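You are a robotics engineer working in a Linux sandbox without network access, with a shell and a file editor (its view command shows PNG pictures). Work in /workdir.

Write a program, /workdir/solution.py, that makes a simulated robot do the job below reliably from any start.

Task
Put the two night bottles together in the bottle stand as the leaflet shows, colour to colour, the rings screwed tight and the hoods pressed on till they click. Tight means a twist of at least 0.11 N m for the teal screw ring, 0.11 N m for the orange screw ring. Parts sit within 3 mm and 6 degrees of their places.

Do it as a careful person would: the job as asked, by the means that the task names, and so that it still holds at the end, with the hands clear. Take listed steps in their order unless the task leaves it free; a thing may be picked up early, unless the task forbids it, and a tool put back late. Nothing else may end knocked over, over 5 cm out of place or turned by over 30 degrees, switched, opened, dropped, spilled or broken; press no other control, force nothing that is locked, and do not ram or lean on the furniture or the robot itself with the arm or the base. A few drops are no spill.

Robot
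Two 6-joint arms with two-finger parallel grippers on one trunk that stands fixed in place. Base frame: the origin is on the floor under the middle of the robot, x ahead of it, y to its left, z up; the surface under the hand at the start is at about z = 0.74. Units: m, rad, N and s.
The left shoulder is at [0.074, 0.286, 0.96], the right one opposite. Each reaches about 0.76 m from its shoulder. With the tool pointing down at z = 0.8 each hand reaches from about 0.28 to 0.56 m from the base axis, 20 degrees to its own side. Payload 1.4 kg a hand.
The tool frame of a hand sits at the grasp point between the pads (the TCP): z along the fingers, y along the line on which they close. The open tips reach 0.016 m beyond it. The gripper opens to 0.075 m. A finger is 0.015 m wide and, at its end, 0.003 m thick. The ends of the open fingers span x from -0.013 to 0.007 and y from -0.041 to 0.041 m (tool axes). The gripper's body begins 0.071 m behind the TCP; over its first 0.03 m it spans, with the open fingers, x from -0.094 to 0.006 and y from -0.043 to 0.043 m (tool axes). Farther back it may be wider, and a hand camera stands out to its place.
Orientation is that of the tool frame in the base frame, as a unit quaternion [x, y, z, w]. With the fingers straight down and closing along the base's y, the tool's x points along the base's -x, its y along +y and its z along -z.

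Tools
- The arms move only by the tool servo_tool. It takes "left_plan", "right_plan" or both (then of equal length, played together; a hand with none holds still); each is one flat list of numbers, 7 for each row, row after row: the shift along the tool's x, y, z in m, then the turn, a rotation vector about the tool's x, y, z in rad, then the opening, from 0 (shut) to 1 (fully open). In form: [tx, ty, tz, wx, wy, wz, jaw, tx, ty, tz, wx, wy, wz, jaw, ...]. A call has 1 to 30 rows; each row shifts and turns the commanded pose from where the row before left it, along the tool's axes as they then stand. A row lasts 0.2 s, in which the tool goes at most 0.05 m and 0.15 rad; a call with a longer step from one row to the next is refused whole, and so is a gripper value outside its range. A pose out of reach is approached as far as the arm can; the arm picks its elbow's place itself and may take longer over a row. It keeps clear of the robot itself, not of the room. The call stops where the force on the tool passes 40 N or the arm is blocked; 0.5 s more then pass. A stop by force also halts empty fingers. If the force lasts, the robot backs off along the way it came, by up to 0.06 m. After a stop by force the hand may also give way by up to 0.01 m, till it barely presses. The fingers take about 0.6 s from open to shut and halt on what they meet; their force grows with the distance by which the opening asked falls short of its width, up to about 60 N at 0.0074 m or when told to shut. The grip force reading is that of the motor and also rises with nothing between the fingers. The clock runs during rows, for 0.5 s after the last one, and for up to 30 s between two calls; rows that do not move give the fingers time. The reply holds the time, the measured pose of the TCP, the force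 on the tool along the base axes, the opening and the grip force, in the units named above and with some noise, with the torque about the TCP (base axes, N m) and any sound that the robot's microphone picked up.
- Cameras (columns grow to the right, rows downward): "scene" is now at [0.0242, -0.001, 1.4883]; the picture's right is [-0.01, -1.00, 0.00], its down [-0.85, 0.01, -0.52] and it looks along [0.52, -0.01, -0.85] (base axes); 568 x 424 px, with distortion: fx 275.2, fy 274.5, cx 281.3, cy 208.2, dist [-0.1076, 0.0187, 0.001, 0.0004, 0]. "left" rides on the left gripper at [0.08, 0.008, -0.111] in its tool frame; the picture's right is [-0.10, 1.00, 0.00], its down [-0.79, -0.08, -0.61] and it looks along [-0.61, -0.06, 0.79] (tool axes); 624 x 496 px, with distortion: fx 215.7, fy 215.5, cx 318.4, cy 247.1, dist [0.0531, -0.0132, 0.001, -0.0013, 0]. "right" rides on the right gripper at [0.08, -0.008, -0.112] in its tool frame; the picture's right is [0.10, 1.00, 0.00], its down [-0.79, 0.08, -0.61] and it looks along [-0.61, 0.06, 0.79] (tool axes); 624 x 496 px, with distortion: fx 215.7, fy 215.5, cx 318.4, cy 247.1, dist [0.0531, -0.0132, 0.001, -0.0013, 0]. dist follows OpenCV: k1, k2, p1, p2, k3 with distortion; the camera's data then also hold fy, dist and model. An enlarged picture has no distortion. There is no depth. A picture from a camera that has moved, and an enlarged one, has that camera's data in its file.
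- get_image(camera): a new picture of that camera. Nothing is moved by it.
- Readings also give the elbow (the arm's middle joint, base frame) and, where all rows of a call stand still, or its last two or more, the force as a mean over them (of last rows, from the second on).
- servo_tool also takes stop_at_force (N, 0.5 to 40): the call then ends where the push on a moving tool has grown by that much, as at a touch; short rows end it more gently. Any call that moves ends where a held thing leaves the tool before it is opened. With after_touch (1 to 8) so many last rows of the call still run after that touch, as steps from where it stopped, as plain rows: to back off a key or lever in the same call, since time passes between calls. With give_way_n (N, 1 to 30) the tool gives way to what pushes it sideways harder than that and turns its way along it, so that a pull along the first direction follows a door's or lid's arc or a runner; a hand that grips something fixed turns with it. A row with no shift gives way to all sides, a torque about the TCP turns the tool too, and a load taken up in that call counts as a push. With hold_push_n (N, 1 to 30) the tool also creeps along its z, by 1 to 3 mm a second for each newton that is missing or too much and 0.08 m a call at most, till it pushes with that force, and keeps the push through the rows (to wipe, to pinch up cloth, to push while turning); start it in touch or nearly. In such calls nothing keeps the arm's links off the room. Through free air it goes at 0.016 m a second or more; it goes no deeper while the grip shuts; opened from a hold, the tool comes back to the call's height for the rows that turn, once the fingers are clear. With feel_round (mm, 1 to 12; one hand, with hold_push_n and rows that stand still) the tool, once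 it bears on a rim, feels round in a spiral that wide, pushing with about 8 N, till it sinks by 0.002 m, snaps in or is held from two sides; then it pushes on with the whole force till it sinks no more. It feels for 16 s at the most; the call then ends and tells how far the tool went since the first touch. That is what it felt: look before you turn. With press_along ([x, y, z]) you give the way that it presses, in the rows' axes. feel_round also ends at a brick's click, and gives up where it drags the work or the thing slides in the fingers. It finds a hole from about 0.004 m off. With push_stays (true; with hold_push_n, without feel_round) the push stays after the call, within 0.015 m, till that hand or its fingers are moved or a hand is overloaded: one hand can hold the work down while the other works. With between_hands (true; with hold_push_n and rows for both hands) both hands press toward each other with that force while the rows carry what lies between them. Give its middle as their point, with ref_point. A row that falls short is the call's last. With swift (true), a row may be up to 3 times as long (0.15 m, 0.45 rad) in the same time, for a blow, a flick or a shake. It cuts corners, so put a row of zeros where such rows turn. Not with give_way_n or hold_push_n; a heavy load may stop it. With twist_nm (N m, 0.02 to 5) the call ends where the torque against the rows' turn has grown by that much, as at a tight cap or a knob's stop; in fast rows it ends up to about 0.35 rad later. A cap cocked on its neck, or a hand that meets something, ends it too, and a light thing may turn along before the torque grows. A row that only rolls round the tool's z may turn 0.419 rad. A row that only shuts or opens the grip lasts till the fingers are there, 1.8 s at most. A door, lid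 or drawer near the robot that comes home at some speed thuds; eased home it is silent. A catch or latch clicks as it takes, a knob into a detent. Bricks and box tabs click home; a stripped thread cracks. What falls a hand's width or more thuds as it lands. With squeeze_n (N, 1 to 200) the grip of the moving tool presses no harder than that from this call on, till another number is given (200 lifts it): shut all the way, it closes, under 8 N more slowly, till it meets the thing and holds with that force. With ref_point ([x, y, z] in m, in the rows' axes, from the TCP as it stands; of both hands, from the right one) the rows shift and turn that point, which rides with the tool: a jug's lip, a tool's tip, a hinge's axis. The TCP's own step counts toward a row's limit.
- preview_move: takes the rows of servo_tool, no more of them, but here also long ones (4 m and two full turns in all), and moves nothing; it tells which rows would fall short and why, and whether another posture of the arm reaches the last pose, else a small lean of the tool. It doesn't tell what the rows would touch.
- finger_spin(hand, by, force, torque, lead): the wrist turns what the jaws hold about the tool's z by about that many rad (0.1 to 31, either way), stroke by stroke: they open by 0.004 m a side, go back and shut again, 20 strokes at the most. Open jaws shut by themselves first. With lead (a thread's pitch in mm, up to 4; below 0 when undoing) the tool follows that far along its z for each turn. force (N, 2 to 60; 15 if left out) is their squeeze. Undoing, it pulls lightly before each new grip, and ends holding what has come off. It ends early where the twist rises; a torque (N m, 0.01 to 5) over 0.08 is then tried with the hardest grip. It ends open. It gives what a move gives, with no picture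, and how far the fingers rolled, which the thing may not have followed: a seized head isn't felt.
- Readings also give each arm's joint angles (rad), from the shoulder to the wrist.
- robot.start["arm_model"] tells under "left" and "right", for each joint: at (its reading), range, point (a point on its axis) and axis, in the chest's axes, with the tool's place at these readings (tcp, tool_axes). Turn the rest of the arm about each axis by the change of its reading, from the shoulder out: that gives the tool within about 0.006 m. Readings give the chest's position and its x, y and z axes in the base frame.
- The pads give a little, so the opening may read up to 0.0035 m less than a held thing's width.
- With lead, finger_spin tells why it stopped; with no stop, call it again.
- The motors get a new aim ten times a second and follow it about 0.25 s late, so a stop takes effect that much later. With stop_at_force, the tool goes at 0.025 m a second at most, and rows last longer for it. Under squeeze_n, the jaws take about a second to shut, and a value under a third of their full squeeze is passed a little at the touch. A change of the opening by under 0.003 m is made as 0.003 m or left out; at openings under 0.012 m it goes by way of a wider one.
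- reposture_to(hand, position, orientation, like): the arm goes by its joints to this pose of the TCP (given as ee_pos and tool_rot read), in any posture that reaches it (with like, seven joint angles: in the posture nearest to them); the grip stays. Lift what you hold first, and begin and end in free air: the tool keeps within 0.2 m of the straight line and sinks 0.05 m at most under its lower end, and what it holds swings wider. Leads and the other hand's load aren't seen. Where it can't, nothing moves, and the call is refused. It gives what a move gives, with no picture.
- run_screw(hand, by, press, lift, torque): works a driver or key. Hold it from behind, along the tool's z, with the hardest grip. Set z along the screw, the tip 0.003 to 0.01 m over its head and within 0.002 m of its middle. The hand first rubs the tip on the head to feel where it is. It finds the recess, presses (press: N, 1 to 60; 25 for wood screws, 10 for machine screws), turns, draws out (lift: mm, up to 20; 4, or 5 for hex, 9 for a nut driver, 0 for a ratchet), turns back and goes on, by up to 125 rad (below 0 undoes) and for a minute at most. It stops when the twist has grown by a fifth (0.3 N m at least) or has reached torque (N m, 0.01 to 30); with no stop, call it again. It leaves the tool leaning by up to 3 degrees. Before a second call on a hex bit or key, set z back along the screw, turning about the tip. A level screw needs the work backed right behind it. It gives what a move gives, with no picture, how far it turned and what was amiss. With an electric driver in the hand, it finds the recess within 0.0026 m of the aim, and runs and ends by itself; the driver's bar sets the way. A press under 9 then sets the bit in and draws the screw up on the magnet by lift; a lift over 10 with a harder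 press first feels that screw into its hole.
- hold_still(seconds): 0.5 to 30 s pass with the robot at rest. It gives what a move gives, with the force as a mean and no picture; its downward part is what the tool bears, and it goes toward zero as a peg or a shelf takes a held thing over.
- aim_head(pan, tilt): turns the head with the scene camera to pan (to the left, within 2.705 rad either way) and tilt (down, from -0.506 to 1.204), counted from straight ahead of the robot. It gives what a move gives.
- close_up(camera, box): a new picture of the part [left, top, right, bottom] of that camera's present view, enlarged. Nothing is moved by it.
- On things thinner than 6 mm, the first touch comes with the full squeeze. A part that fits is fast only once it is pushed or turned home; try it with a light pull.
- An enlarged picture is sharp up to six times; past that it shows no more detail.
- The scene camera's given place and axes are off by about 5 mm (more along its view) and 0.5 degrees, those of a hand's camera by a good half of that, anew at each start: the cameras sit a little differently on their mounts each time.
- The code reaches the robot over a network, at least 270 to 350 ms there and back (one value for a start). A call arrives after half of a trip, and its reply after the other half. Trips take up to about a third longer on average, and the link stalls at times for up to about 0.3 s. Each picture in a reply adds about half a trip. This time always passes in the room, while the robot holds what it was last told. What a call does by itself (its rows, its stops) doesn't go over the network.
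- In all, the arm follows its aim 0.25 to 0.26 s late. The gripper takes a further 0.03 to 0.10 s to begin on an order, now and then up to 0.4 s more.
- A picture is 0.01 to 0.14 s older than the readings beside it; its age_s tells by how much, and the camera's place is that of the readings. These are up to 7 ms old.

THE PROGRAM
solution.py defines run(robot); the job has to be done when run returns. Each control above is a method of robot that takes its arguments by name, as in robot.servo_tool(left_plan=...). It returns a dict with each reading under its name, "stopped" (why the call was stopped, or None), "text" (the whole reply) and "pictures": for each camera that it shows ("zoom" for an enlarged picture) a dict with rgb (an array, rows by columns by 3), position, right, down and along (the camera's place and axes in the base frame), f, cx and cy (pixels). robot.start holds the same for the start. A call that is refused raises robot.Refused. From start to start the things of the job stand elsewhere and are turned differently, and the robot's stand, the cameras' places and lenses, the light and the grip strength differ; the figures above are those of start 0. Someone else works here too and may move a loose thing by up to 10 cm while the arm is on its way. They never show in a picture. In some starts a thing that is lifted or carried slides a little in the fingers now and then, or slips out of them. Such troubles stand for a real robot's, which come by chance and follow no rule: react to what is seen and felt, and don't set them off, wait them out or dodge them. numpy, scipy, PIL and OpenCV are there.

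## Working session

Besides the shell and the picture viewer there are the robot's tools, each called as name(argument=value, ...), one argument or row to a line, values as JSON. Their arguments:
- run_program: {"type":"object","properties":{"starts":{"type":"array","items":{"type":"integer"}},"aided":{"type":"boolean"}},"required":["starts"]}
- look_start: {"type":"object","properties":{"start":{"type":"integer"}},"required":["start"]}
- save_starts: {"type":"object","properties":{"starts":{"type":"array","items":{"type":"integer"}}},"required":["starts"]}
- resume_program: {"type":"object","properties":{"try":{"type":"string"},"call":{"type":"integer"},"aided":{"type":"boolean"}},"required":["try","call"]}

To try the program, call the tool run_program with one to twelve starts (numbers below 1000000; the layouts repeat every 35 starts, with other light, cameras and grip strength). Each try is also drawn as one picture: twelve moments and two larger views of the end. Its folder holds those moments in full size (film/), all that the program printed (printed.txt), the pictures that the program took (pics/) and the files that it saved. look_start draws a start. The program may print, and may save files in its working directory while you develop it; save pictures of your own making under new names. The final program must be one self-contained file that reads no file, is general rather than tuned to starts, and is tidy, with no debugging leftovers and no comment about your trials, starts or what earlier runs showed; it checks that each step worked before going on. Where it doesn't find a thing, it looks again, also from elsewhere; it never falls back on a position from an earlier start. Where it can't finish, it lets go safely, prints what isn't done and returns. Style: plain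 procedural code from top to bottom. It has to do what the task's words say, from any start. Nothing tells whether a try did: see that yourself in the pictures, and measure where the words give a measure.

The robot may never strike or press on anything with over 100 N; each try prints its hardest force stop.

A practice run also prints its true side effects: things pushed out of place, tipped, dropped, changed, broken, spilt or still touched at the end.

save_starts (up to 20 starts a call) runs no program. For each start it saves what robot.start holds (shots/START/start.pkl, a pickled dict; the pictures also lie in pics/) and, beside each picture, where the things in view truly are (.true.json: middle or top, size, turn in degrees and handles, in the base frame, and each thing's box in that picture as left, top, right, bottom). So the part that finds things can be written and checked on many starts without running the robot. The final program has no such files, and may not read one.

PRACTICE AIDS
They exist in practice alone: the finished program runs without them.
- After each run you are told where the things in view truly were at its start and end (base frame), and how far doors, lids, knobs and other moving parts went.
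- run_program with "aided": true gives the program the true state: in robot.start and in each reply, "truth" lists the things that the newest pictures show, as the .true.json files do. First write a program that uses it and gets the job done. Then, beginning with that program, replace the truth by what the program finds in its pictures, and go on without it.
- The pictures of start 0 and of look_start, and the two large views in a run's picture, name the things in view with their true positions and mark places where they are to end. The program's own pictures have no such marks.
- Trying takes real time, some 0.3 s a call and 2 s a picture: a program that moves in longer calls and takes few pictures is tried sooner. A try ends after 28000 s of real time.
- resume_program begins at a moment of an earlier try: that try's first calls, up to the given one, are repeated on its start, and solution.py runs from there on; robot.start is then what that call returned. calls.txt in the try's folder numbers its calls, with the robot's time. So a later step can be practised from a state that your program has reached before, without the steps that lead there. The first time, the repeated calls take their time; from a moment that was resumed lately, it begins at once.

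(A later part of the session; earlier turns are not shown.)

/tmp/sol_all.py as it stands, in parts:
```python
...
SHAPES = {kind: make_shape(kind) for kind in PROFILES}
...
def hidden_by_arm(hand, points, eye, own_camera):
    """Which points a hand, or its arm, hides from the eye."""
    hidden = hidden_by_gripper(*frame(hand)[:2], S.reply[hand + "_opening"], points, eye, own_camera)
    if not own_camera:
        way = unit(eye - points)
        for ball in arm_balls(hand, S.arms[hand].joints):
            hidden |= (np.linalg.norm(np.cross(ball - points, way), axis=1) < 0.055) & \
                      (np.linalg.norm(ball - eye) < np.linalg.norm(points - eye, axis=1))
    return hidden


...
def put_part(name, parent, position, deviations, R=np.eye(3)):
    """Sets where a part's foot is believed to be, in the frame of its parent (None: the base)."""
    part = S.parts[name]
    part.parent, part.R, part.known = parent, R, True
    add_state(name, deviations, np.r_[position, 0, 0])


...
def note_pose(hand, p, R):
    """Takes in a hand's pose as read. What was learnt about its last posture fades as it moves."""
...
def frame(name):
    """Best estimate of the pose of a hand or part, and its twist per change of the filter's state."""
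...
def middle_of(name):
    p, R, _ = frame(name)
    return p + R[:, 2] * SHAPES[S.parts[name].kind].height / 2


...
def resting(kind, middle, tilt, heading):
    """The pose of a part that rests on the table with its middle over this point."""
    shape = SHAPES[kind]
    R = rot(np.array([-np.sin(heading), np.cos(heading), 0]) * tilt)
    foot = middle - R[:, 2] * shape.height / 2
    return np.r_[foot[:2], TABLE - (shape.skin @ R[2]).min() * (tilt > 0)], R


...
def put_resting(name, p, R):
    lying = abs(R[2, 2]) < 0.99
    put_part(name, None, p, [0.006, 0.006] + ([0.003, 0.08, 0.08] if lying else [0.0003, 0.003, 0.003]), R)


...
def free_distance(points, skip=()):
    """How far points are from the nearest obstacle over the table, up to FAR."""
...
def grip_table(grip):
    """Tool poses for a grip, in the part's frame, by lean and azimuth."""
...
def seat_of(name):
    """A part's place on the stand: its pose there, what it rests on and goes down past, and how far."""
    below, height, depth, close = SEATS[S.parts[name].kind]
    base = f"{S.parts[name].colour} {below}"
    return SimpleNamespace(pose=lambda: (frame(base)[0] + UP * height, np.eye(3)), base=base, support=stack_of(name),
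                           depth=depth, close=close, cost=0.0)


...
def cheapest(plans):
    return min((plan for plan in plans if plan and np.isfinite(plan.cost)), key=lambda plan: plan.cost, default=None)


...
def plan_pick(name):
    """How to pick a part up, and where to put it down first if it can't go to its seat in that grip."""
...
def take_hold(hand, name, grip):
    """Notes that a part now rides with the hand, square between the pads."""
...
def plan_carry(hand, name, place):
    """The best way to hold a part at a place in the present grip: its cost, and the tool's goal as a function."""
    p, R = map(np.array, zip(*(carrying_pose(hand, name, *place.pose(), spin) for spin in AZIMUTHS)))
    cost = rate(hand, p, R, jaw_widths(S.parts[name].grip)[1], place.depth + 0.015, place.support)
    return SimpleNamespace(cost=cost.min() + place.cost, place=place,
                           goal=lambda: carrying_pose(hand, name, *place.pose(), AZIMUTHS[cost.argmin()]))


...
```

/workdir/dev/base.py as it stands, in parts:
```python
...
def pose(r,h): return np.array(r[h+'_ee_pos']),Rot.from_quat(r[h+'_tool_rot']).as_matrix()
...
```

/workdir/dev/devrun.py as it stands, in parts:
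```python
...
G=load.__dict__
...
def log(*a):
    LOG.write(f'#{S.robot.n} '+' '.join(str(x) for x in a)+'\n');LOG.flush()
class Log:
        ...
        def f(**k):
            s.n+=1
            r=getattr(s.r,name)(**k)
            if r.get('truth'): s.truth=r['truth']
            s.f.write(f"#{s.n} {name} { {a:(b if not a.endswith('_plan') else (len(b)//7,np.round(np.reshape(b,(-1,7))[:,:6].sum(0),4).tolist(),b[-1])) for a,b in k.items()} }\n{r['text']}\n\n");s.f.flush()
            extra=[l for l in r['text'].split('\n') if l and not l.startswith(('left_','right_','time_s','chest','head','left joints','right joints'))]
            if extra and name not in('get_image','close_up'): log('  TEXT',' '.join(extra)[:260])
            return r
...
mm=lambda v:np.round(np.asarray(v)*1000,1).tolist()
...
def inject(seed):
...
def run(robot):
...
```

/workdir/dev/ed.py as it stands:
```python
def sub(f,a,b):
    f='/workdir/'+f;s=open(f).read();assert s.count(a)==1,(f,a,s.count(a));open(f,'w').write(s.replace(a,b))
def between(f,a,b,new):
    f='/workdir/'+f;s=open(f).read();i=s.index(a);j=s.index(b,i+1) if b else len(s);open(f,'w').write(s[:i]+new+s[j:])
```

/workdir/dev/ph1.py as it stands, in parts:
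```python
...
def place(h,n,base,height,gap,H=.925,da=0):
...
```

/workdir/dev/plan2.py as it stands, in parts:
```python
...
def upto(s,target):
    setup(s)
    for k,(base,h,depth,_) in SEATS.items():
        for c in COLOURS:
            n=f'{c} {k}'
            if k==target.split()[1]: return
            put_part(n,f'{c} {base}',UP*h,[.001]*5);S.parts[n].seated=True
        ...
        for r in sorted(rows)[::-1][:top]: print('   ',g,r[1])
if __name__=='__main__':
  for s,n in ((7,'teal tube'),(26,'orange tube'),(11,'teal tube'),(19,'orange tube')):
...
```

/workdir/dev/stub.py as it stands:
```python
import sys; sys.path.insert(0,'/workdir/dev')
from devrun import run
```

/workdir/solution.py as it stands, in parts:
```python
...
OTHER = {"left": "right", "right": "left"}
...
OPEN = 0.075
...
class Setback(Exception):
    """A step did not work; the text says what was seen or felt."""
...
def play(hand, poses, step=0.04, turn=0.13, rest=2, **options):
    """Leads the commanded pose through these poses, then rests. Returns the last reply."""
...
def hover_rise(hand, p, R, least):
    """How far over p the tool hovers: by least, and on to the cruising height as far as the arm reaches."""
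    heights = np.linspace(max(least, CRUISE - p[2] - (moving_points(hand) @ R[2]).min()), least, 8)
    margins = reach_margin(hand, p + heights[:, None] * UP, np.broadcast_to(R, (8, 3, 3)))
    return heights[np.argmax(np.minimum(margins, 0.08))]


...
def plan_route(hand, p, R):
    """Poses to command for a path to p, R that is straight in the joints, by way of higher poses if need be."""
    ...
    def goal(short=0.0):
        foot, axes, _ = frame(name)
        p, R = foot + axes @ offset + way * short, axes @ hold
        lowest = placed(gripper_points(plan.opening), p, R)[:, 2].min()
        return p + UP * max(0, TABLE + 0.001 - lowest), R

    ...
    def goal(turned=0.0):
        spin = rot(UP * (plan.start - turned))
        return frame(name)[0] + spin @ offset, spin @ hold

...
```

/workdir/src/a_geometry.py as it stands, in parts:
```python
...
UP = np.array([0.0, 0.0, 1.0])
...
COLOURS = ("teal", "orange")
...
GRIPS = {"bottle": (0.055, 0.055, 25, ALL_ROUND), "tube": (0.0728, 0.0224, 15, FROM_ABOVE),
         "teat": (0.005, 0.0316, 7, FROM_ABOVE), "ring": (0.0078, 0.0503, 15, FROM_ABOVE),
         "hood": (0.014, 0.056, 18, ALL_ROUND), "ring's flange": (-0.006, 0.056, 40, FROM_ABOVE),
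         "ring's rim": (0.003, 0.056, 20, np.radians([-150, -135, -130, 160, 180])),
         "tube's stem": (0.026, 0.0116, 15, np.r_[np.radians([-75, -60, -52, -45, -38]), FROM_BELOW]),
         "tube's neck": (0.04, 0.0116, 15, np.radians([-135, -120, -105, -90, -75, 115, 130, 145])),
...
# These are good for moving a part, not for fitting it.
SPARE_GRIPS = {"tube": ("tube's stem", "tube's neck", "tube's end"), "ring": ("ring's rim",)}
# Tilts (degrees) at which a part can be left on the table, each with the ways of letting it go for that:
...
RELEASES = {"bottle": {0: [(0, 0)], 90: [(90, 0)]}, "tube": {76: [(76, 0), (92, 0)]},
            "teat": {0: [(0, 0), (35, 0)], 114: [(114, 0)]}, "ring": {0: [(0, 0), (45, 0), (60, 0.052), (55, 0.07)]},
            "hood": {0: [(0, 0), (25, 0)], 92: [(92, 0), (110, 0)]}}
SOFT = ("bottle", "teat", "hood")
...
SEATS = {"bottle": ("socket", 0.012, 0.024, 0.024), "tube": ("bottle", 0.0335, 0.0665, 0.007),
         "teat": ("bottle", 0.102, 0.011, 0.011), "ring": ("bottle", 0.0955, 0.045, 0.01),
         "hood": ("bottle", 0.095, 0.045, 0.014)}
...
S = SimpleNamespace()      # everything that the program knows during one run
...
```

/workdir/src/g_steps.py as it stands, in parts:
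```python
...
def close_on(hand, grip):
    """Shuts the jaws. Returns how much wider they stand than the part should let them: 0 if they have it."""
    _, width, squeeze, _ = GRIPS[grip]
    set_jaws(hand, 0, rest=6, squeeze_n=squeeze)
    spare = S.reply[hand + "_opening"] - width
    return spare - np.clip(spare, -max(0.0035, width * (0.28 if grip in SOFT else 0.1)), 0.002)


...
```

```bash
cd /workdir && cat dev/plan1.py; cat > dev/dropsim.py <<'E'
"""planner-only simulation: a part is dropped on its way; can it be brought to its seat?"""
from plan2 import *
import load
def scenario(seed,kind):
    rng=np.random.default_rng(seed*7+len(kind));s=int(rng.integers(35));c=COLOURS[rng.integers(2)];n=f'{c} {kind}'
    upto(s,n)
    if c=='orange':
        o=f'teal {kind}';put_part(o,seat_of(o).base,UP*SEATS[kind][1],[.001]*5);S.parts[o].seated=True
    a,b=middle_of(n),frame(f'{c} socket')[0]
    tilts={'bottle':(0,90,90,90),'tube':(76,76,67,136),'teat':(0,114,114,114),'ring':(0,180),'hood':(0,92,92,109,109,180)}[kind]
    for _ in range(200):
        t=tilts[rng.integers(len(tilts))];h=rng.uniform(0,2*np.pi)
        m=a+(b-a)*rng.uniform(0,1)+np.r_[rng.normal(0,.04,2),0]
        p,R=resting(kind,m,np.radians(t),h)
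        if free_distance((p+SHAPES[kind].skin[::7]@R.T).astype(np.float32),[n]).min()>0.001: break
    put_resting(n,p,R);return s,n
def state(n):
    a=frame(n)[1][:,2];m=middle_of(n);return '(%.2f,%.2f t%d h%d)'%(m[0],m[1],round(np.degrees(np.arccos(a[2]))),np.degrees(np.arctan2(a[1],a[0])))
def chain(n):
    kind=S.parts[n].kind;out=[state(n)]
    for step in range(4):
        try: plan,stops=plan_pick(n)
        except Setback: return False,out+['UNREACHABLE']
        out.append('%s %s L%d c%.1f'%(plan.hand[0],plan.grip,round(np.degrees(GRIPS[plan.grip][3][plan.index[0]])),plan.cost))
        if not stops: return True,out
        hand=plan.hand;off,hold=(t[plan.index] for t in grip_table(plan.grip));foot,axes,_=frame(n)
        note_pose(hand,foot+axes@off,axes@hold);S.reply[hand+'_opening']=GRIPS[plan.grip][1];take_hold(hand,n,plan.grip)
        carry=cheapest(plan_carry(hand,n,pl) for pl in stops)
        if carry is None: return False,out+['NOROOM']
        p,R=carry.place.pose();held=round(np.degrees(np.arccos(np.clip(R[2,2],-1,1))))
        tilt=[t for t,w in RELEASES[kind].items() if held in [x[0] for x in w]][0]
        put_resting(n,*resting(kind,p+R[:,2]*SHAPES[kind].height/2,np.radians(tilt),np.arctan2(R[1,2],R[0,2])));out.append('held%d '%held+state(n))
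    return False,out+['LOOP']
if __name__=='__main__':
    for kind in sys.argv[1].split(','):
        ok=0;seeds=range(int(sys.argv[2]),int(sys.argv[3])) if len(sys.argv)<5 else map(int,sys.argv[4].split(','));N=0
        for seed in seeds:
            s,n=scenario(seed,kind);t=time.process_time();r,out=chain(n);ok+=r;N+=1
            print('OK  ' if r else 'FAIL',kind,seed,'lay',s,n[0],' > '.join(out),'%.0fs'%(time.process_time()-t),flush=True)
        print('==',kind,ok,'of',N,flush=True)
E
cd dev && export OMP_NUM_THREADS=1 OPENBLAS_NUM_THREADS=1; (timeout 550 python dropsim.py hood,ring 0 40 > /tmp/ds_a.txt 2>&1 &) ; timeout 550 python dropsim.py teat,bottle,tube 0 40 > /tmp/ds_b.txt 2>&1; sleep 5; cat /tmp/ds_a.txt /tmp/ds_b.txt | grep -v "^OK" | cut -c1-220
```

```text
from load import *
WS=pickle.load(open('/workdir/dev/worlds.pkl','rb'));d=pickle.load(open(f'/workdir/shots/0/start.pkl','rb'))
def setup(s):
    W,L=WS[s];start_filter(d);S.leaflet=L if s else None
    for n,(p,R) in W.items(): put_part(n,None,p,[.001]*5,R)
    for p in S.parts.values(): p.seated=False
    for k in('tube','teat'):
        a,b=(f'{c} {k}' for c in COLOURS)
        if a in W and b in W and (W[a][0][1]-W[b][0][1])*(W['teal socket'][0][1]-W['orange socket'][0][1])<0:
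            put_part(a,None,W[b][0],[.001]*5,W[b][1]);put_part(b,None,W[a][0],[.001]*5,W[a][1])
def desc(n):
    try: pl,st=plan_pick(n)
    except Setback: return 'NONE'
    return '%s%d/%.1f%s%s'%(pl.hand[0],round(np.degrees(GRIPS[pl.grip][3][pl.index[0]])),pl.cost,'n' if pl.opening<jaw_widths(pl.grip)[0] else '','[%s]'%pl.grip if st else '')
if __name__=='__main__':
  for s in map(int,sys.argv[1:]) if sys.argv[1:] else range(35):
    setup(s);t0=time.time();o=[]
    for k,(base,h,depth,_) in SEATS.items():
        for c in COLOURS:
            n=f'{c} {k}';b=f'{c} {base}'
            if not S.parts[n].known: continue
            o.append(f'{c[0]}{k[:2]}:'+desc(n))
            put_part(n,b,UP*h,[.001]*5);S.parts[n].seated=True
    print(s,'%.0fs'%(time.time()-t0),' '.join(o))
FAIL hood 0 lay 25 o (0.56,-0.11 t180 h-8) > UNREACHABLE 0s
FAIL hood 1 lay 4 t (0.27,0.17 t109 h-143) > UNREACHABLE 0s
FAIL hood 3 lay 17 t (0.55,0.29 t180 h-102) > UNREACHABLE 0s
FAIL hood 4 lay 30 t (0.53,0.13 t180 h135) > UNREACHABLE 0s
FAIL hood 8 lay 6 t (0.32,0.12 t180 h7) > UNREACHABLE 0s
FAIL hood 12 lay 17 t (0.52,0.21 t180 h-112) > UNREACHABLE 0s
FAIL hood 27 lay 22 o (0.48,-0.18 t180 h-106) > UNREACHABLE 0s
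FAIL hood 30 lay 0 t (0.70,0.23 t92 h-13) > UNREACHABLE 0s
FAIL hood 33 lay 23 t (0.53,0.18 t180 h23) > UNREACHABLE 0s
FAIL hood 35 lay 24 o (0.53,-0.32 t180 h-22) > UNREACHABLE 0s
FAIL hood 36 lay 15 o (0.55,-0.13 t109 h-1) > UNREACHABLE 0s
FAIL hood 38 lay 20 t (0.51,0.28 t180 h-90) > UNREACHABLE 0s
== hood 28 of 40
== ring 40 of 40
FAIL teat 1 lay 4 t (0.63,-0.01 t114 h-143) > UNREACHABLE 0s
FAIL teat 8 lay 6 t (0.46,-0.14 t114 h7) > UNREACHABLE 0s
FAIL teat 9 lay 27 t (0.51,0.05 t114 h-174) > UNREACHABLE 0s
FAIL teat 13 lay 15 o (0.52,-0.06 t114 h58) > UNREACHABLE 0s
FAIL teat 14 lay 15 t (0.44,0.26 t114 h-63) > UNREACHABLE 0s
FAIL teat 18 lay 25 t (0.39,0.03 t114 h110) > UNREACHABLE 0s
FAIL teat 24 lay 11 t (0.55,-0.18 t114 h-148) > UNREACHABLE 0s
FAIL teat 29 lay 3 t (0.47,-0.20 t114 h-166) > UNREACHABLE 0s
FAIL teat 30 lay 0 t (0.57,0.20 t114 h-13) > UNREACHABLE 0s
FAIL teat 31 lay 12 t (0.45,-0.09 t114 h107) > UNREACHABLE 0s
FAIL teat 32 lay 23 o (0.54,-0.08 t114 h-179) > UNREACHABLE 0s
FAIL teat 33 lay 23 t (0.37,-0.03 t114 h23) > UNREACHABLE 0s
FAIL teat 35 lay 24 o (0.37,-0.08 t114 h-22) > UNREACHABLE 0s
FAIL teat 36 lay 15 o (0.45,-0.15 t114 h-1) > UNREACHABLE 0s
FAIL teat 39 lay 3 o (0.53,0.04 t114 h20) > UNREACHABLE 0s
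== teat 25 of 40
FAIL bottle 15 lay 16 t (0.69,0.08 t90 h-102) > UNREACHABLE 0s
FAIL bottle 16 lay 13 o (0.55,-0.24 t90 h99) > UNREACHABLE 0s
FAIL bottle 35 lay 3 o (0.59,-0.26 t90 h52) > UNREACHABLE 0s
== bottle 37 of 40
== tube 40 of 40
```

```bash
cd /workdir && python - <<'E'
import sys;sys.path.insert(0,'dev')
from ed import *
a='src/a_geometry.py'
sub(a,'''         "ring's rim": (0.003''','''         "bottle's foot": (0.025, 0.055, 25, EITHER_WAY * np.radians([105, 120, 135, 150])),
         "hood's side": (0.008, 0.057, 18, EITHER_WAY * np.radians([100, 110, 120])),
         "hood's mouth": (0.01, 0.057, 18, EITHER_WAY * np.radians([130, 140, 150, 165, 180])),
         "teat's rim": (-0.003, 0.042, 7, EITHER_WAY * np.radians([105, 115, 125, 135])),
         "teat's foot": (0.004, 0.042, 7, EITHER_WAY * np.radians([145, 155, 165])),
         "ring's rim": (0.003''')
t=open(a).read()
import re
t=re.sub(r"EITHER_WAY \* np\.radians\((\[[^\]]*\])\)",r"np.kron([1, -1], np.radians(\1))",t)
open(a,'w').write(t)
sub(a,'''SPARE_GRIPS = {"tube": ("tube's stem", "tube's neck", "tube's end"), "ring": ("ring's rim",)}''',
'''SPARE_GRIPS = {"bottle": ("bottle's foot",), "tube": ("tube's stem", "tube's neck", "tube's end"),
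               "teat": ("teat's rim", "teat's foot"), "ring": ("ring's rim",), "hood": ("hood's side", "hood's mouth")}''')
sub(a,'''92: [(92, 0), (110, 0)]}}''','''92: [(92, 0)], 109: [(109, 0)]}}''')
sub('src/g_steps.py','''(0.28 if grip in SOFT else 0.1)''','''(0.28 if grip.startswith(SOFT) else 0.1)''')
E
cd dev && export OMP_NUM_THREADS=1 OPENBLAS_NUM_THREADS=1; (timeout 560 python dropsim.py hood,bottle 0 40 > /tmp/ds_a.txt 2>&1 &) ; timeout 560 python dropsim.py teat 0 60 > /tmp/ds_b.txt 2>&1; sleep 10; cat /tmp/ds_a.txt /tmp/ds_b.txt | grep "FAIL\|==\|'s" | cut -c1-220
```

```text
OK   hood 0 lay 25 o (0.56,-0.11 t180 h-8) > r hood's side L-120 c6.1 > held92 (0.34,-0.12 t92 h119) > l hood L-45 c3.0 25s
OK   hood 1 lay 4 t (0.27,0.17 t109 h-143) > l hood's side L-120 c4.9 > held92 (0.32,0.28 t92 h-90) > l hood L58 c2.8 22s
OK   hood 3 lay 17 t (0.55,0.29 t180 h-102) > l hood's side L-120 c5.9 > held92 (0.34,0.16 t92 h-120) > l hood L58 c2.8 21s
OK   hood 4 lay 30 t (0.53,0.13 t180 h135) > l hood's side L-120 c5.9 > held92 (0.40,0.22 t92 h90) > l hood L58 c2.8 22s
OK   hood 5 lay 34 o (0.58,-0.10 t92 h48) > r hood's side L110 c4.6 > held92 (0.30,-0.12 t92 h90) > r hood L68 c2.8 22s
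OK   hood 8 lay 6 t (0.32,0.12 t180 h7) > l hood's side L-120 c6.2 > held92 (0.32,0.20 t92 h90) > l hood L58 c2.9 26s
OK   hood 10 lay 6 o (0.46,-0.06 t109 h1) > l hood's side L100 c6.7 > held92 (0.32,0.20 t92 h-59) > l hood L68 c2.8 27s
OK   hood 12 lay 17 t (0.52,0.21 t180 h-112) > l hood's side L-120 c5.9 > held92 (0.34,0.16 t92 h-120) > l hood L58 c2.8 20s
OK   hood 14 lay 15 t (0.63,0.35 t109 h-63) > l hood's side L-100 c4.7 > held92 (0.32,0.20 t92 h90) > l hood L58 c2.8 18s
OK   hood 17 lay 0 o (0.57,-0.25 t109 h79) > r hood's side L110 c4.3 > held92 (0.36,-0.22 t92 h-59) > r hood L58 c2.8 16s
OK   hood 23 lay 20 t (0.45,0.26 t109 h0) > l hood's side L100 c4.9 > held92 (0.30,-0.02 t92 h-59) > r hood L58 c2.9 23s
OK   hood 27 lay 22 o (0.48,-0.18 t180 h-106) > r hood's mouth L-130 c5.9 > held92 (0.30,-0.20 t92 h90) > r hood L58 c2.8 27s
OK   hood 30 lay 0 t (0.70,0.23 t92 h-13) > l hood's mouth L140 c5.8 > held92 (0.34,0.26 t92 h-59) > l hood L68 c2.8 17s
OK   hood 31 lay 12 t (0.39,0.10 t92 h-35) > l hood's side L110 c4.7 > held92 (0.30,0.20 t92 h-90) > l hood L58 c2.8 22s
OK   hood 33 lay 23 t (0.53,0.18 t180 h23) > l hood's side L-120 c5.9 > held92 (0.30,0.22 t92 h-90) > l hood L58 c2.7 19s
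OK   hood 35 lay 24 o (0.53,-0.32 t180 h-22) > r hood's mouth L-130 c5.8 > held92 (0.30,-0.22 t92 h90) > r hood L58 c2.7 20s
OK   hood 36 lay 15 o (0.55,-0.13 t109 h-1) > r hood's side L120 c4.5 > held92 (0.32,0.08 t92 h59) > l hood L58 c2.8 19s
OK   hood 38 lay 20 t (0.51,0.28 t180 h-90) > l hood's mouth L140 c6.2 > held92 (0.42,-0.14 t92 h-59) > r hood L68 c2.9 20s
== hood 40 of 40
OK   bottle 2 lay 31 t (0.57,0.23 t90 h30) > l bottle's foot L105 c4.4 > held90 (0.30,0.12 t90 h59) > l bottle L68 c2.8 8s
OK   bottle 10 lay 19 o (0.52,-0.00 t90 h20) > l bottle's foot L105 c12.1 > held90 (0.30,0.18 t90 h59) > l bottle L68 c2.8 10s
OK   bottle 13 lay 4 o (0.39,-0.09 t90 h-19) > l bottle's foot L105 c4.0 > held90 (0.30,0.36 t90 h90) > l bottle L58 c2.7 10s
FAIL bottle 15 lay 16 t (0.69,0.08 t90 h-102) > UNREACHABLE 0s
OK   bottle 16 lay 13 o (0.55,-0.24 t90 h99) > r bottle's foot L-105 c4.9 > held90 (0.36,-0.32 t90 h90) > r bottle L58 c2.8 11s
OK   bottle 18 lay 29 t (0.43,0.24 t90 h-11) > l bottle's foot L120 c4.5 > held90 (0.34,0.38 t90 h90) > l bottle L58 c2.7 10s
OK   bottle 32 lay 20 t (0.57,0.28 t90 h62) > l bottle's foot L120 c4.9 > held90 (0.38,-0.18 t90 h-59) > r bottle L58 c2.8 8s
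OK   bottle 35 lay 3 o (0.59,-0.26 t90 h52) > r bottle's foot L105 c4.3 > held90 (0.34,-0.40 t90 h-90) > r bottle L58 c2.8 11s
FAIL teat 1 lay 4 t (0.63,-0.01 t114 h-143) > UNREACHABLE 0s
OK   teat 8 lay 6 t (0.46,-0.14 t114 h7) > r teat's rim L115 c11.7 > held114 (0.30,-0.36 t114 h-59) > r teat L78 c10.6 16s
OK   teat 9 lay 27 t (0.51,0.05 t114 h-174) > l teat's rim L-105 c6.0 > held114 (0.30,0.22 t114 h90) > l teat L90 c4.1 8s
OK   teat 10 lay 6 o (0.41,0.05 t114 h1) > l teat's rim L115 c12.3 > held114 (0.38,0.40 t114 h-59) > l teat L78 c10.5 21s
OK   teat 12 lay 17 t (0.46,0.15 t114 h-112) > l teat's rim L115 c5.9 > held114 (0.34,0.18 t114 h-30) > l teat L90 c4.2 10s
OK   teat 13 lay 15 o (0.52,-0.06 t114 h58) > r teat's rim L135 c5.5 > held114 (0.32,-0.30 t114 h59) > r teat L90 c4.0 8s
OK   teat 14 lay 15 t (0.44,0.26 t114 h-63) > l teat's rim L115 c5.2 > held114 (0.32,0.22 t114 h-59) > l teat L90 c4.3 7s
OK   teat 15 lay 19 o (0.44,0.27 t114 h-89) > l teat's rim L-115 c11.7 > held114 (0.48,0.38 t114 h119) > l teat L78 c10.6 15s
OK   teat 16 lay 8 t (0.34,-0.22 t114 h-83) > r teat's rim L105 c12.0 > held114 (0.30,-0.42 t114 h-90) > r teat L78 c10.6 20s
OK   teat 17 lay 0 o (0.50,-0.15 t114 h79) > r teat's rim L115 c11.6 > held114 (0.36,-0.22 t114 h-59) > r teat L78 c10.5 17s
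OK   teat 18 lay 25 t (0.39,0.03 t114 h110) > r teat's rim L-115 c6.2 > held114 (0.36,-0.36 t114 h90) > r teat L90 c4.9 20s
OK   teat 20 lay 10 o (0.59,0.33 t114 h107) > l teat's rim L115 c13.3 > held114 (0.38,0.34 t114 h-59) > l teat L78 c10.7 17s
OK   teat 21 lay 25 t (0.33,0.00 t114 h2) > r teat's rim L115 c6.5 > held114 (0.36,-0.36 t114 h0) > r teat L90 c4.9 19s
OK   teat 24 lay 11 t (0.55,-0.18 t114 h-148) > r teat's rim L-105 c8.0 > held114 (0.30,-0.30 t114 h90) > r teat L90 c4.2 6s
OK   teat 27 lay 22 o (0.38,0.21 t114 h-106) > l teat's rim L125 c5.7 > held114 (0.30,-0.12 t114 h-59) > r teat L90 c4.4 9s
OK   teat 29 lay 3 t (0.47,-0.20 t114 h-166) > r teat's rim L-115 c9.1 > held114 (0.38,0.24 t114 h0) > l teat L90 c5.0 15s
OK   teat 30 lay 0 t (0.57,0.20 t114 h-13) > l teat's rim L135 c11.9 > held114 (0.32,0.36 t114 h-59) > l teat L78 c10.5 14s
OK   teat 31 lay 12 t (0.45,-0.09 t114 h107) > r teat's rim L-115 c12.1 > held114 (0.30,-0.24 t114 h-90) > r teat L78 c10.6 17s
OK   teat 32 lay 23 o (0.54,-0.08 t114 h-179) > r teat's rim L-105 c18.5 > held114 (0.30,0.04 t114 h-90) > l teat L90 c4.3 7s
OK   teat 33 lay 23 t (0.37,-0.03 t114 h23) > r teat's rim L135 c5.6 > held114 (0.46,-0.42 t114 h59) > r teat L90 c4.2 8s
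OK   teat 34 lay 25 t (0.45,-0.12 t114 h150) > r teat's rim L-105 c6.1 > held114 (0.36,-0.36 t114 h90) > r teat L90 c4.9 19s
OK   teat 35 lay 24 o (0.37,-0.08 t114 h-22) > l teat's rim L135 c5.6 > held114 (0.36,0.36 t114 h29) > l teat L90 c4.1 7s
OK   teat 36 lay 15 o (0.45,-0.15 t114 h-1) > r teat's rim L115 c5.0 > held114 (0.30,-0.18 t114 h59) > r teat L90 c4.0 6s
OK   teat 38 lay 20 t (0.33,0.01 t114 h174) > r teat's rim L-105 c5.1 > held114 (0.30,-0.14 t114 h-59) > r teat L90 c4.0 12s
OK   teat 39 lay 3 o (0.53,0.04 t114 h20) > l teat's rim L115 c6.5 > held114 (0.30,0.24 t114 h-59) > l teat L90 c4.2 8s
OK   teat 42 lay 16 o (0.48,-0.16 t114 h20) > r teat's rim L125 c5.2 > held114 (0.30,-0.14 t114 h90) > r teat L90 c4.1 8s
OK   teat 43 lay 11 o (0.46,-0.04 t114 h160) > r teat's rim L-105 c5.4 > held114 (0.30,-0.30 t114 h90) > r teat L90 c4.0 10s
OK   teat 44 lay 0 o (0.46,-0.20 t114 h-157) > r teat's rim L-105 c11.7 > held114 (0.36,-0.22 t114 h-90) > r teat L78 c10.5 14s
OK   teat 46 lay 7 t (0.56,0.29 t114 h-123) > l teat's rim L-105 c6.3 > held114 (0.30,-0.02 t114 h119) > r teat L90 c4.8 15s
OK   teat 47 lay 10 o (0.36,0.12 t114 h-160) > l teat's rim L-115 c12.3 > held114 (0.38,0.34 t114 h-90) > l teat L78 c10.7 15s
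OK   teat 49 lay 24 t (0.37,0.04 t114 h-93) > l teat's rim L115 c5.8 > held114 (0.34,0.24 t114 h0) > l teat L90 c4.2 9s
OK   teat 52 lay 34 t (0.40,0.22 t114 h-144) > l teat's rim L-105 c5.6 > held114 (0.32,-0.14 t114 h59) > r teat L90 c4.2 9s
OK   teat 53 lay 9 o (0.55,0.24 t114 h-179) > l teat's rim L-105 c8.2 > held114 (0.48,0.26 t114 h90) > l teat L90 c4.6 15s
OK   teat 54 lay 0 t (0.47,0.13 t114 h-37) > l teat's rim L125 c12.3 > held114 (0.32,0.36 t114 h-59) > l teat L78 c10.5 14s
OK   teat 55 lay 6 t (0.47,-0.15 t114 h151) > r teat's rim L-115 c12.0 > held114 (0.30,-0.36 t114 h90) > r teat L78 c10.6 15s
OK   teat 56 lay 22 t (0.56,0.13 t114 h-73) > l teat's rim L125 c6.2 > held114 (0.30,0.42 t114 h59) > l teat L90 c4.5 15s
OK   teat 57 lay 23 t (0.33,0.12 t114 h2) > r teat's rim L115 c5.6 > held114 (0.46,-0.42 t114 h59) > r teat L90 c4.2 8s
OK   teat 58 lay 12 t (0.49,-0.12 t114 h-52) > r teat's rim L115 c11.7 > held114 (0.30,-0.24 t114 h-59) > r teat L78 c10.6 19s
== teat 59 of 60
```

```bash
cd /workdir && python - <<'E'
import sys;sys.path.insert(0,'dev')
from ed import *
between('dev/devrun.py','def inject(seed):','def run(robot):','''def inject(seed):
    rng=np.random.default_rng(seed);f=G['bring'];kinds=open('/workdir/dev/INJECT').read().split()
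    todo=set()
    for k in kinds: todo|={f'{c} {k[:-1]}' for c in COLOURS} if k[-1]=='2' else {f'{rng.choice(COLOURS)} {k}'}
    def bring(hand,name,carry):
        if name not in todo: return f(hand,name,carry)
        todo.discard(name);p,R=carry.goal();G['park'](OTHER[hand])
        route=plan_route(hand,p+UP*hover_rise(hand,p,R,carry.place.depth+0.015),R);k=max(1,int(len(route)*rng.uniform(0.1,0.8)))
        play(hand,route[:k],rest=0);log('DROP',name,mm(middle_of(name)))
        S.arms[hand].jaw=min(1,(GRIPS[S.parts[name].grip][1]+0.012)/OPEN);play(hand,route[k:k+3],rest=2)
        G['set_jaws'](hand,0,rest=4)
        raise Setback('practice drop of the '+name)
    G['bring']=bring
''')
E
echo "teat2 hood2" > dev/INJECT; cp dev/stub.py solution.py
```

```text
(no output)
```

run_program(
  starts=[140,141,142,143,144,145,146,148],
  aided=true,
)

```text
start 140: the program ran to its end; ended at 2456 s after 1076 calls; force stops 0; side effects: none; picture: runs/050_start140/film.png
truly, at the start (base frame, m): bottle stand middle [0.371, 0.025, 0.758], turned -105.0 degrees; teal wide bottle middle [0.509, -0.089, 0.79], turned 102.0 degrees; vent tube middle [0.451, -0.321, 0.779], turned 59.0 degrees; wide teat middle [0.541, 0.184, 0.759], turned -144.0 degrees; orange wide bottle middle [0.607, -0.188, 0.79], turned -50.0 degrees; vent tube middle [0.692, -0.36, 0.779], turned -168.0 degrees; wide teat middle [0.48, -0.208, 0.759], turned -129.0 degrees; teal screw ring middle [0.363, 0.203, 0.748], turned 88.0 degrees; teal bottle hood middle [0.676, 0.214, 0.767], turned 79.0 degrees; orange screw ring middle [0.554, -0.413, 0.748], turned -81.0 degrees; orange bottle hood middle [0.572, -0.324, 0.767], turned 85.0 degrees
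truly, at the end (base frame, m): bottle stand middle [0.371, 0.025, 0.758], turned -105.0 degrees; teal wide bottle middle [0.393, 0.078, 0.802], turned -147.0 degrees; vent tube middle [0.362, -0.029, 0.825], turned 78.0 degrees; wide teat middle [0.394, 0.077, 0.873], turned 54.0 degrees; orange wide bottle middle [0.362, -0.029, 0.802], turned -39.0 degrees; vent tube middle [0.393, 0.078, 0.825], turned -126.0 degrees; wide teat middle [0.362, -0.029, 0.873], turned -56.0 degrees; teal screw ring middle [0.393, 0.078, 0.852], turned -33.0 degrees; teal bottle hood middle [0.393, 0.078, 0.874], turned 68.0 degrees; orange screw ring middle [0.362, -0.029, 0.852], turned -144.0 degrees; orange bottle hood middle [0.455, -0.266, 0.767], turned 89.0 degrees
#41 the right hand stopped in row 7 (right hand): the held thing left the tool; the commanded pose is now the measured one
#298 practice drop of the teal teat
#313 the teal teat is not on its tube
#345 practice drop of the orange teat
#361 the orange teat is not on its tube
#837 practice drop of the teal hood
#871 practice drop of the orange hood
#952 the orange hood is not where it should be
#967 the orange hood is not where it should be
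#982 the orange hood is not where it should be
#997 the orange hood is not where it should be
#1012 the orange hood is not where it should be
#1027 the orange hood is not where it should be
#1043 the orange hood is not where it should be
#1058 the orange hood is not where it should be
#1073 the orange hood is not where it should be
#1076 Not done: teal hood, orange hood

start 141: the program ran to its end; ended at 2120 s after 944 calls; force stops 0; side effects: none; picture: runs/050_start141/film.png
truly, at the start (base frame, m): bottle stand middle [0.366, 0.061, 0.758], turned -23.0 degrees; teal wide bottle middle [0.418, 0.22, 0.79], turned -102.0 degrees; vent tube middle [0.619, 0.217, 0.779], turned 24.0 degrees; wide teat middle [0.613, 0.296, 0.759], turned 34.0 degrees; orange wide bottle middle [0.617, -0.094, 0.79], turned 62.0 degrees; vent tube middle [0.543, -0.275, 0.779], turned -17.0 degrees; wide teat middle [0.351, -0.191, 0.759], turned -84.0 degrees; teal screw ring middle [0.524, 0.214, 0.748], turned 133.0 degrees; teal bottle hood middle [0.487, 0.312, 0.767], turned 102.0 degrees; orange screw ring middle [0.427, -0.088, 0.748], turned -176.0 degrees; orange bottle hood middle [0.435, -0.287, 0.767], turned 18.0 degrees; tube holder middle [0.57, 0.05, 0.777], turned -90.0 degrees
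truly, at the end (base frame, m): bottle stand middle [0.366, 0.061, 0.758], turned -23.0 degrees; teal wide bottle middle [0.318, 0.089, 0.802], turned -148.0 degrees; vent tube middle [0.421, 0.044, 0.825], turned -9.0 degrees; wide teat middle [0.421, 0.044, 0.873], turned 116.0 degrees; orange wide bottle middle [0.42, 0.045, 0.802], turned 80.0 degrees; vent tube middle [0.317, 0.09, 0.825], turned 25.0 degrees; teal screw ring middle [0.318, 0.089, 0.852], turned -3.0 degrees; teal bottle hood middle [0.318, 0.089, 0.874], turned 63.0 degrees; orange screw ring middle [0.42, 0.045, 0.852], turned 102.0 degrees; orange bottle hood middle [0.42, 0.045, 0.874], turned 152.0 degrees
#263 practice drop of the teal teat
#295 practice drop of the orange teat
#310 the orange teat is not on its tube
#369 the orange teat is not where it should be
#734 practice drop of the teal hood
#766 practice drop of the orange hood
#944 Both bottles are put together.

start 142: the program ran to its end; ended at 2196 s after 1006 calls; force stops 0; side effects: none; picture: runs/050_start142/film.png
truly, at the start (base frame, m): bottle stand middle [0.504, 0.1, 0.758], turned -90.0 degrees; teal wide bottle middle [0.359, 0.051, 0.79], turned -119.0 degrees; vent tube middle [0.553, 0.385, 0.779], turned 108.0 degrees; wide teat middle [0.538, 0.479, 0.759], turned -91.0 degrees; orange wide bottle middle [0.533, -0.191, 0.79], turned -88.0 degrees; vent tube middle [0.555, 0.318, 0.779], turned 73.0 degrees; wide teat middle [0.424, -0.067, 0.759], turned -176.0 degrees; teal screw ring middle [0.374, 0.245, 0.748], turned 169.0 degrees; teal bottle hood middle [0.411, 0.342, 0.767], turned -174.0 degrees; orange screw ring middle [0.314, -0.036, 0.748], turned -103.0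 degrees; orange bottle hood middle [0.489, -0.301, 0.767], turned 178.0 degrees; tube holder middle [0.62, 0.1, 0.777], turned -90.0 degrees
truly, at the end (base frame, m): bottle stand middle [0.504, 0.1, 0.758], turned -90.0 degrees; teal wide bottle middle [0.51, 0.155, 0.802], turned -111.0 degrees; vent tube middle [0.511, 0.043, 0.825], turned 51.0 degrees; orange wide bottle middle [0.511, 0.043, 0.802], turned -75.0 degrees; vent tube middle [0.511, 0.154, 0.825], turned 38.0 degrees; wide teat middle [0.511, 0.042, 0.873], turned -175.0 degrees; teal screw ring middle [0.51, 0.155, 0.852], turned 162.0 degrees; teal bottle hood middle [0.51, 0.155, 0.874], turned 144.0 degrees; orange screw ring middle [0.511, 0.043, 0.852], turned 180.0 degrees; orange bottle hood middle [0.511, 0.043, 0.874], turned 0.0 degrees
#257 practice drop of the teal teat
#290 practice drop of the orange teat
#702 practice drop of the teal hood
#734 practice drop of the orange hood
#749 the orange hood is not where it should be
#766 the teal hood is not where it should be
#1006 Both bottles are put together.

start 143: the program ran to its end; ended at 1007 s after 454 calls; force stops 0; side effects: none; picture: runs/050_start143/film.png
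truly, at the start (base frame, m): bottle stand middle [0.38, -0.068, 0.758], turned 23.0 degrees; teal wide bottle middle [0.509, 0.087, 0.79], turned 64.0 degrees; vent tube middle [0.533, 0.225, 0.779], turned -131.0 degrees; wide teat middle [0.628, 0.099, 0.759], turned -141.0 degrees; orange wide bottle middle [0.631, -0.269, 0.79], turned -49.0 degrees; vent tube middle [0.381, -0.246, 0.779], turned -131.0 degrees; wide teat middle [0.494, -0.274, 0.759], turned -19.0 degrees; teal screw ring middle [0.337, 0.084, 0.748], turned 128.0 degrees; teal bottle hood middle [0.56, 0.341, 0.767], turned 74.0 degrees; orange screw ring middle [0.405, -0.205, 0.748], turned 90.0 degrees; orange bottle hood middle [0.579, -0.183, 0.767], turned -178.0 degrees; tube holder middle [0.62, -0.05, 0.777], turned -90.0 degrees
truly, at the end (base frame, m): bottle stand middle [0.38, -0.068, 0.758], turned 23.0 degrees; teal wide bottle middle [0.324, -0.084, 0.802], turned 24.0 degrees; vent tube middle [0.429, -0.041, 0.825], turned -161.0 degrees; wide teat middle [0.599, 0.042, 0.753], turned -99.0 degrees; orange wide bottle middle [0.43, -0.041, 0.802], turned 1.0 degrees; vent tube middle [0.325, -0.084, 0.825], turned -101.0 degrees; wide teat middle [0.325, -0.084, 0.873], turned 49.0 degrees; teal screw ring middle [0.337, 0.084, 0.748], turned 128.0 degrees; teal bottle hood middle [0.56, 0.341, 0.767], turned 74.0 degrees; orange screw ring middle [0.4, -0.206, 0.748], turned 89.0 degrees; orange bottle hood middle [0.579, -0.183, 0.767], turned -178.0 degrees
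#230 practice drop of the teal teat
#263 practice drop of the orange teat
#278 the orange teat is not on its tube
#343 the orange teat is not where it should be
#359 the orange teat is not where it should be
#374 the orange teat is not where it should be
#389 the orange teat is not where it should be
#404 the orange teat is not where it should be
#420 the orange teat is not where it should be
#435 the orange teat is not where it should be
#451 the orange teat is not where it should be
#454 Not done: orange teat, teal ring, orange ring, teal hood, orange hood

start 144: the program ran to its end; ended at 2009 s after 909 calls; force stops 0; side effects: none; picture: runs/050_start144/film.png
truly, at the start (base frame, m): bottle stand middle [0.446, 0.119, 0.758], turned 25.0 degrees; teal wide bottle middle [0.662, 0.336, 0.79], turned -63.0 degrees; vent tube middle [0.498, 0.34, 0.779], turned 113.0 degrees; wide teat middle [0.667, 0.432, 0.759], turned 58.0 degrees; orange wide bottle middle [0.399, -0.078, 0.79], turned 81.0 degrees; vent tube middle [0.494, -0.102, 0.779], turned 78.0 degrees; wide teat middle [0.652, 0.013, 0.759], turned -14.0 degrees; teal screw ring middle [0.448, 0.43, 0.748], turned -158.0 degrees; teal bottle hood middle [0.279, 0.193, 0.767], turned 4.0 degrees; orange screw ring middle [0.609, -0.215, 0.748], turned 30.0 degrees; orange bottle hood middle [0.49, -0.023, 0.767], turned 81.0 degrees
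truly, at the end (base frame, m): bottle stand middle [0.446, 0.119, 0.758], turned 25.0 degrees; teal wide bottle middle [0.394, 0.101, 0.802], turned -112.0 degrees; vent tube middle [0.494, 0.148, 0.825], turned 69.0 degrees; orange wide bottle middle [0.494, 0.148, 0.802], turned 97.0 degrees; vent tube middle [0.394, 0.101, 0.825], turned 84.0 degrees; wide teat middle [0.393, 0.1, 0.873], turned 172.0 degrees; teal screw ring middle [0.394, 0.101, 0.852], turned 49.0 degrees; teal bottle hood middle [0.394, 0.101, 0.874], turned 108.0 degrees; orange screw ring middle [0.494, 0.148, 0.852], turned -38.0 degrees; orange bottle hood middle [0.494, 0.148, 0.874], turned 64.0 degrees
#235 practice drop of the teal teat
#250 the teal teat is not on its tube
#342 practice drop of the orange teat
#698 practice drop of the teal hood
#733 practice drop of the orange hood
#909 Both bottles are put together.

start 145: the program ran to its end; ended at 967 s after 465 calls; force stops 0; side effects: none; picture: runs/050_start145/film.png
truly, at the start (base frame, m): bottle stand middle [0.408, -0.046, 0.758], turned 5.0 degrees; teal wide bottle middle [0.47, 0.174, 0.79], turned -132.0 degrees; vent tube middle [0.357, 0.263, 0.754], turned 3.0 degrees; wide teat middle [0.462, 0.086, 0.759], turned 51.0 degrees; orange wide bottle middle [0.302, 0.076, 0.79], turned 40.0 degrees; vent tube middle [0.611, -0.122, 0.779], turned -168.0 degrees; wide teat middle [0.535, -0.157, 0.759], turned 153.0 degrees; teal screw ring middle [0.364, 0.326, 0.748], turned -67.0 degrees; teal bottle hood middle [0.571, 0.169, 0.767], turned -127.0 degrees; orange screw ring middle [0.626, -0.252, 0.748], turned -66.0 degrees; orange bottle hood middle [0.529, -0.246, 0.767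], turned 78.0 degrees; tube holder middle [0.57, 0.05, 0.777], turned -90.0 degrees
truly, at the end (base frame, m): bottle stand middle [0.408, -0.046, 0.758], turned 5.0 degrees; teal wide bottle middle [0.352, -0.044, 0.802], turned -162.0 degrees; vent tube middle [0.463, -0.034, 0.825], turned 17.0 degrees; wide teat middle [0.282, -0.073, 0.753], turned 99.0 degrees; orange wide bottle middle [0.463, -0.034, 0.802], turned 11.0 degrees; vent tube middle [0.352, -0.044, 0.825], turned -149.0 degrees; wide teat middle [0.351, -0.045, 0.873], turned -167.0 degrees; teal screw ring middle [0.364, 0.326, 0.748], turned -67.0 degrees; teal bottle hood middle [0.571, 0.169, 0.767], turned -127.0 degrees; orange screw ring middle [0.626, -0.252, 0.748], turned -66.0 degrees; orange bottle hood middle [0.529, -0.246, 0.767], turned 78.0 degrees
#258 practice drop of the teal teat
#273 the teal teat is not on its tube
#350 practice drop of the orange teat
#412 the orange teat can't be reached
#421 the orange teat can't be reached
#428 the orange teat can't be reached
#435 the orange teat can't be reached
#442 the orange teat can't be reached
#449 the orange teat can't be reached
#456 the orange teat can't be reached
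#463 the orange teat can't be reached
#465 Not done: orange teat, teal ring, orange ring, teal hood, orange hood

start 146: the program ran to its end; ended at 2394 s after 1056 calls; force stops 0; side effects: none; picture: runs/050_start146/film.png
truly, at the start (base frame, m): bottle stand middle [0.335, -0.059, 0.758], turned 94.0 degrees; teal wide bottle middle [0.491, 0.241, 0.79], turned -48.0 degrees; vent tube middle [0.478, 0.069, 0.779], turned -115.0 degrees; wide teat middle [0.407, 0.168, 0.759], turned -179.0 degrees; orange wide bottle middle [0.468, -0.18, 0.79], turned 3.0 degrees; vent tube middle [0.384, -0.259, 0.779], turned 138.0 degrees; wide teat middle [0.596, -0.344, 0.759], turned 55.0 degrees; teal screw ring middle [0.544, 0.332, 0.748], turned 0.0 degrees; teal bottle hood middle [0.268, 0.271, 0.767], turned -89.0 degrees; orange screw ring middle [0.445, -0.286, 0.748], turned 44.0 degrees; orange bottle hood middle [0.619, -0.248, 0.767], turned 152.0 degrees; tube holder middle [0.57, 0.0, 0.777], turned -90.0 degrees
truly, at the end (base frame, m): bottle stand middle [0.335, -0.059, 0.758], turned 94.0 degrees; teal wide bottle middle [0.332, -0.114, 0.802], turned -115.0 degrees; vent tube middle [0.324, -0.003, 0.825], turned -155.0 degrees; wide teat middle [0.324, -0.003, 0.873], turned 56.0 degrees; orange wide bottle middle [0.324, -0.003, 0.802], turned 20.0 degrees; vent tube middle [0.332, -0.114, 0.825], turned 141.0 degrees; teal screw ring middle [0.332, -0.114, 0.852], turned -167.0 degrees; teal bottle hood middle [0.332, -0.114, 0.874], turned -106.0 degrees; orange screw ring middle [0.324, -0.003, 0.852], turned -11.0 degrees; orange bottle hood middle [0.324, -0.003, 0.874], turned -170.0 degrees
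#264 practice drop of the teal teat
#297 practice drop of the orange teat
#360 the orange teat is not where it should be
#375 the orange teat is not where it should be
#390 the orange teat is not where it should be
#405 the orange teat is not where it should be
#420 the orange teat is not where it should be
#435 the orange teat is not where it should be
#778 the teal hood slipped out of the left hand
#823 practice drop of the orange hood
#840 the teal hood is not where it should be
#876 no longer in the same place: teal hood
#930 practice drop of the teal hood
#1056 Both bottles are put together.

start 148: the program ran to its end; ended at 2340 s after 993 calls; force stops 0; side effects: none; picture: runs/050_start148/film.png
truly, at the start (base frame, m): bottle stand middle [0.386, -0.058, 0.758], turned 68.0 degrees; teal wide bottle middle [0.547, 0.116, 0.79], turned 60.0 degrees; vent tube middle [0.451, 0.212, 0.779], turned -146.0 degrees; wide teat middle [0.533, 0.405, 0.759], turned 95.0 degrees; orange wide bottle middle [0.638, -0.264, 0.79], turned 96.0 degrees; vent tube middle [0.533, -0.042, 0.779], turned -116.0 degrees; wide teat middle [0.4, -0.374, 0.759], turned -103.0 degrees; teal screw ring middle [0.352, 0.173, 0.748], turned 26.0 degrees; teal bottle hood middle [0.546, 0.247, 0.767], turned -144.0 degrees; orange screw ring middle [0.331, -0.266, 0.748], turned 143.0 degrees; orange bottle hood middle [0.449, -0.231, 0.767], turned -89.0 degrees; tube holder middle [0.575, -0.006, 0.777], turned -94.0 degrees
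truly, at the end (base frame, m): bottle stand middle [0.387, -0.057, 0.758], turned 67.0 degrees; teal wide bottle middle [0.359, -0.105, 0.802], turned 3.0 degrees; vent tube middle [0.401, -0.003, 0.825], turned 167.0 degrees; wide teat middle [0.36, -0.105, 0.873], turned -48.0 degrees; orange wide bottle middle [0.401, -0.003, 0.802], turned 122.0 degrees; vent tube middle [0.359, -0.105, 0.825], turned -134.0 degrees; teal screw ring middle [0.359, -0.105, 0.852], turned -110.0 degrees; teal bottle hood middle [0.359, -0.105, 0.874], turned -65.0 degrees; orange screw ring middle [0.401, -0.003, 0.852], turned -54.0 degrees; orange bottle hood middle [0.401, -0.003, 0.874], turned 144.0 degrees
#246 practice drop of the teal teat
#279 practice drop of the orange teat
#574 the orange ring slipped out of the right hand
#717 practice drop of the teal hood
#751 practice drop of the orange hood
#767 the orange hood is not where it should be
#788 the teal hood is not where it should be
#808 the teal hood is not where it should be
#883 the teal hood is not where it should be
#903 the teal hood is not where it should be
#920 the teal hood is not where it should be
#993 Both bottles are put together.
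```

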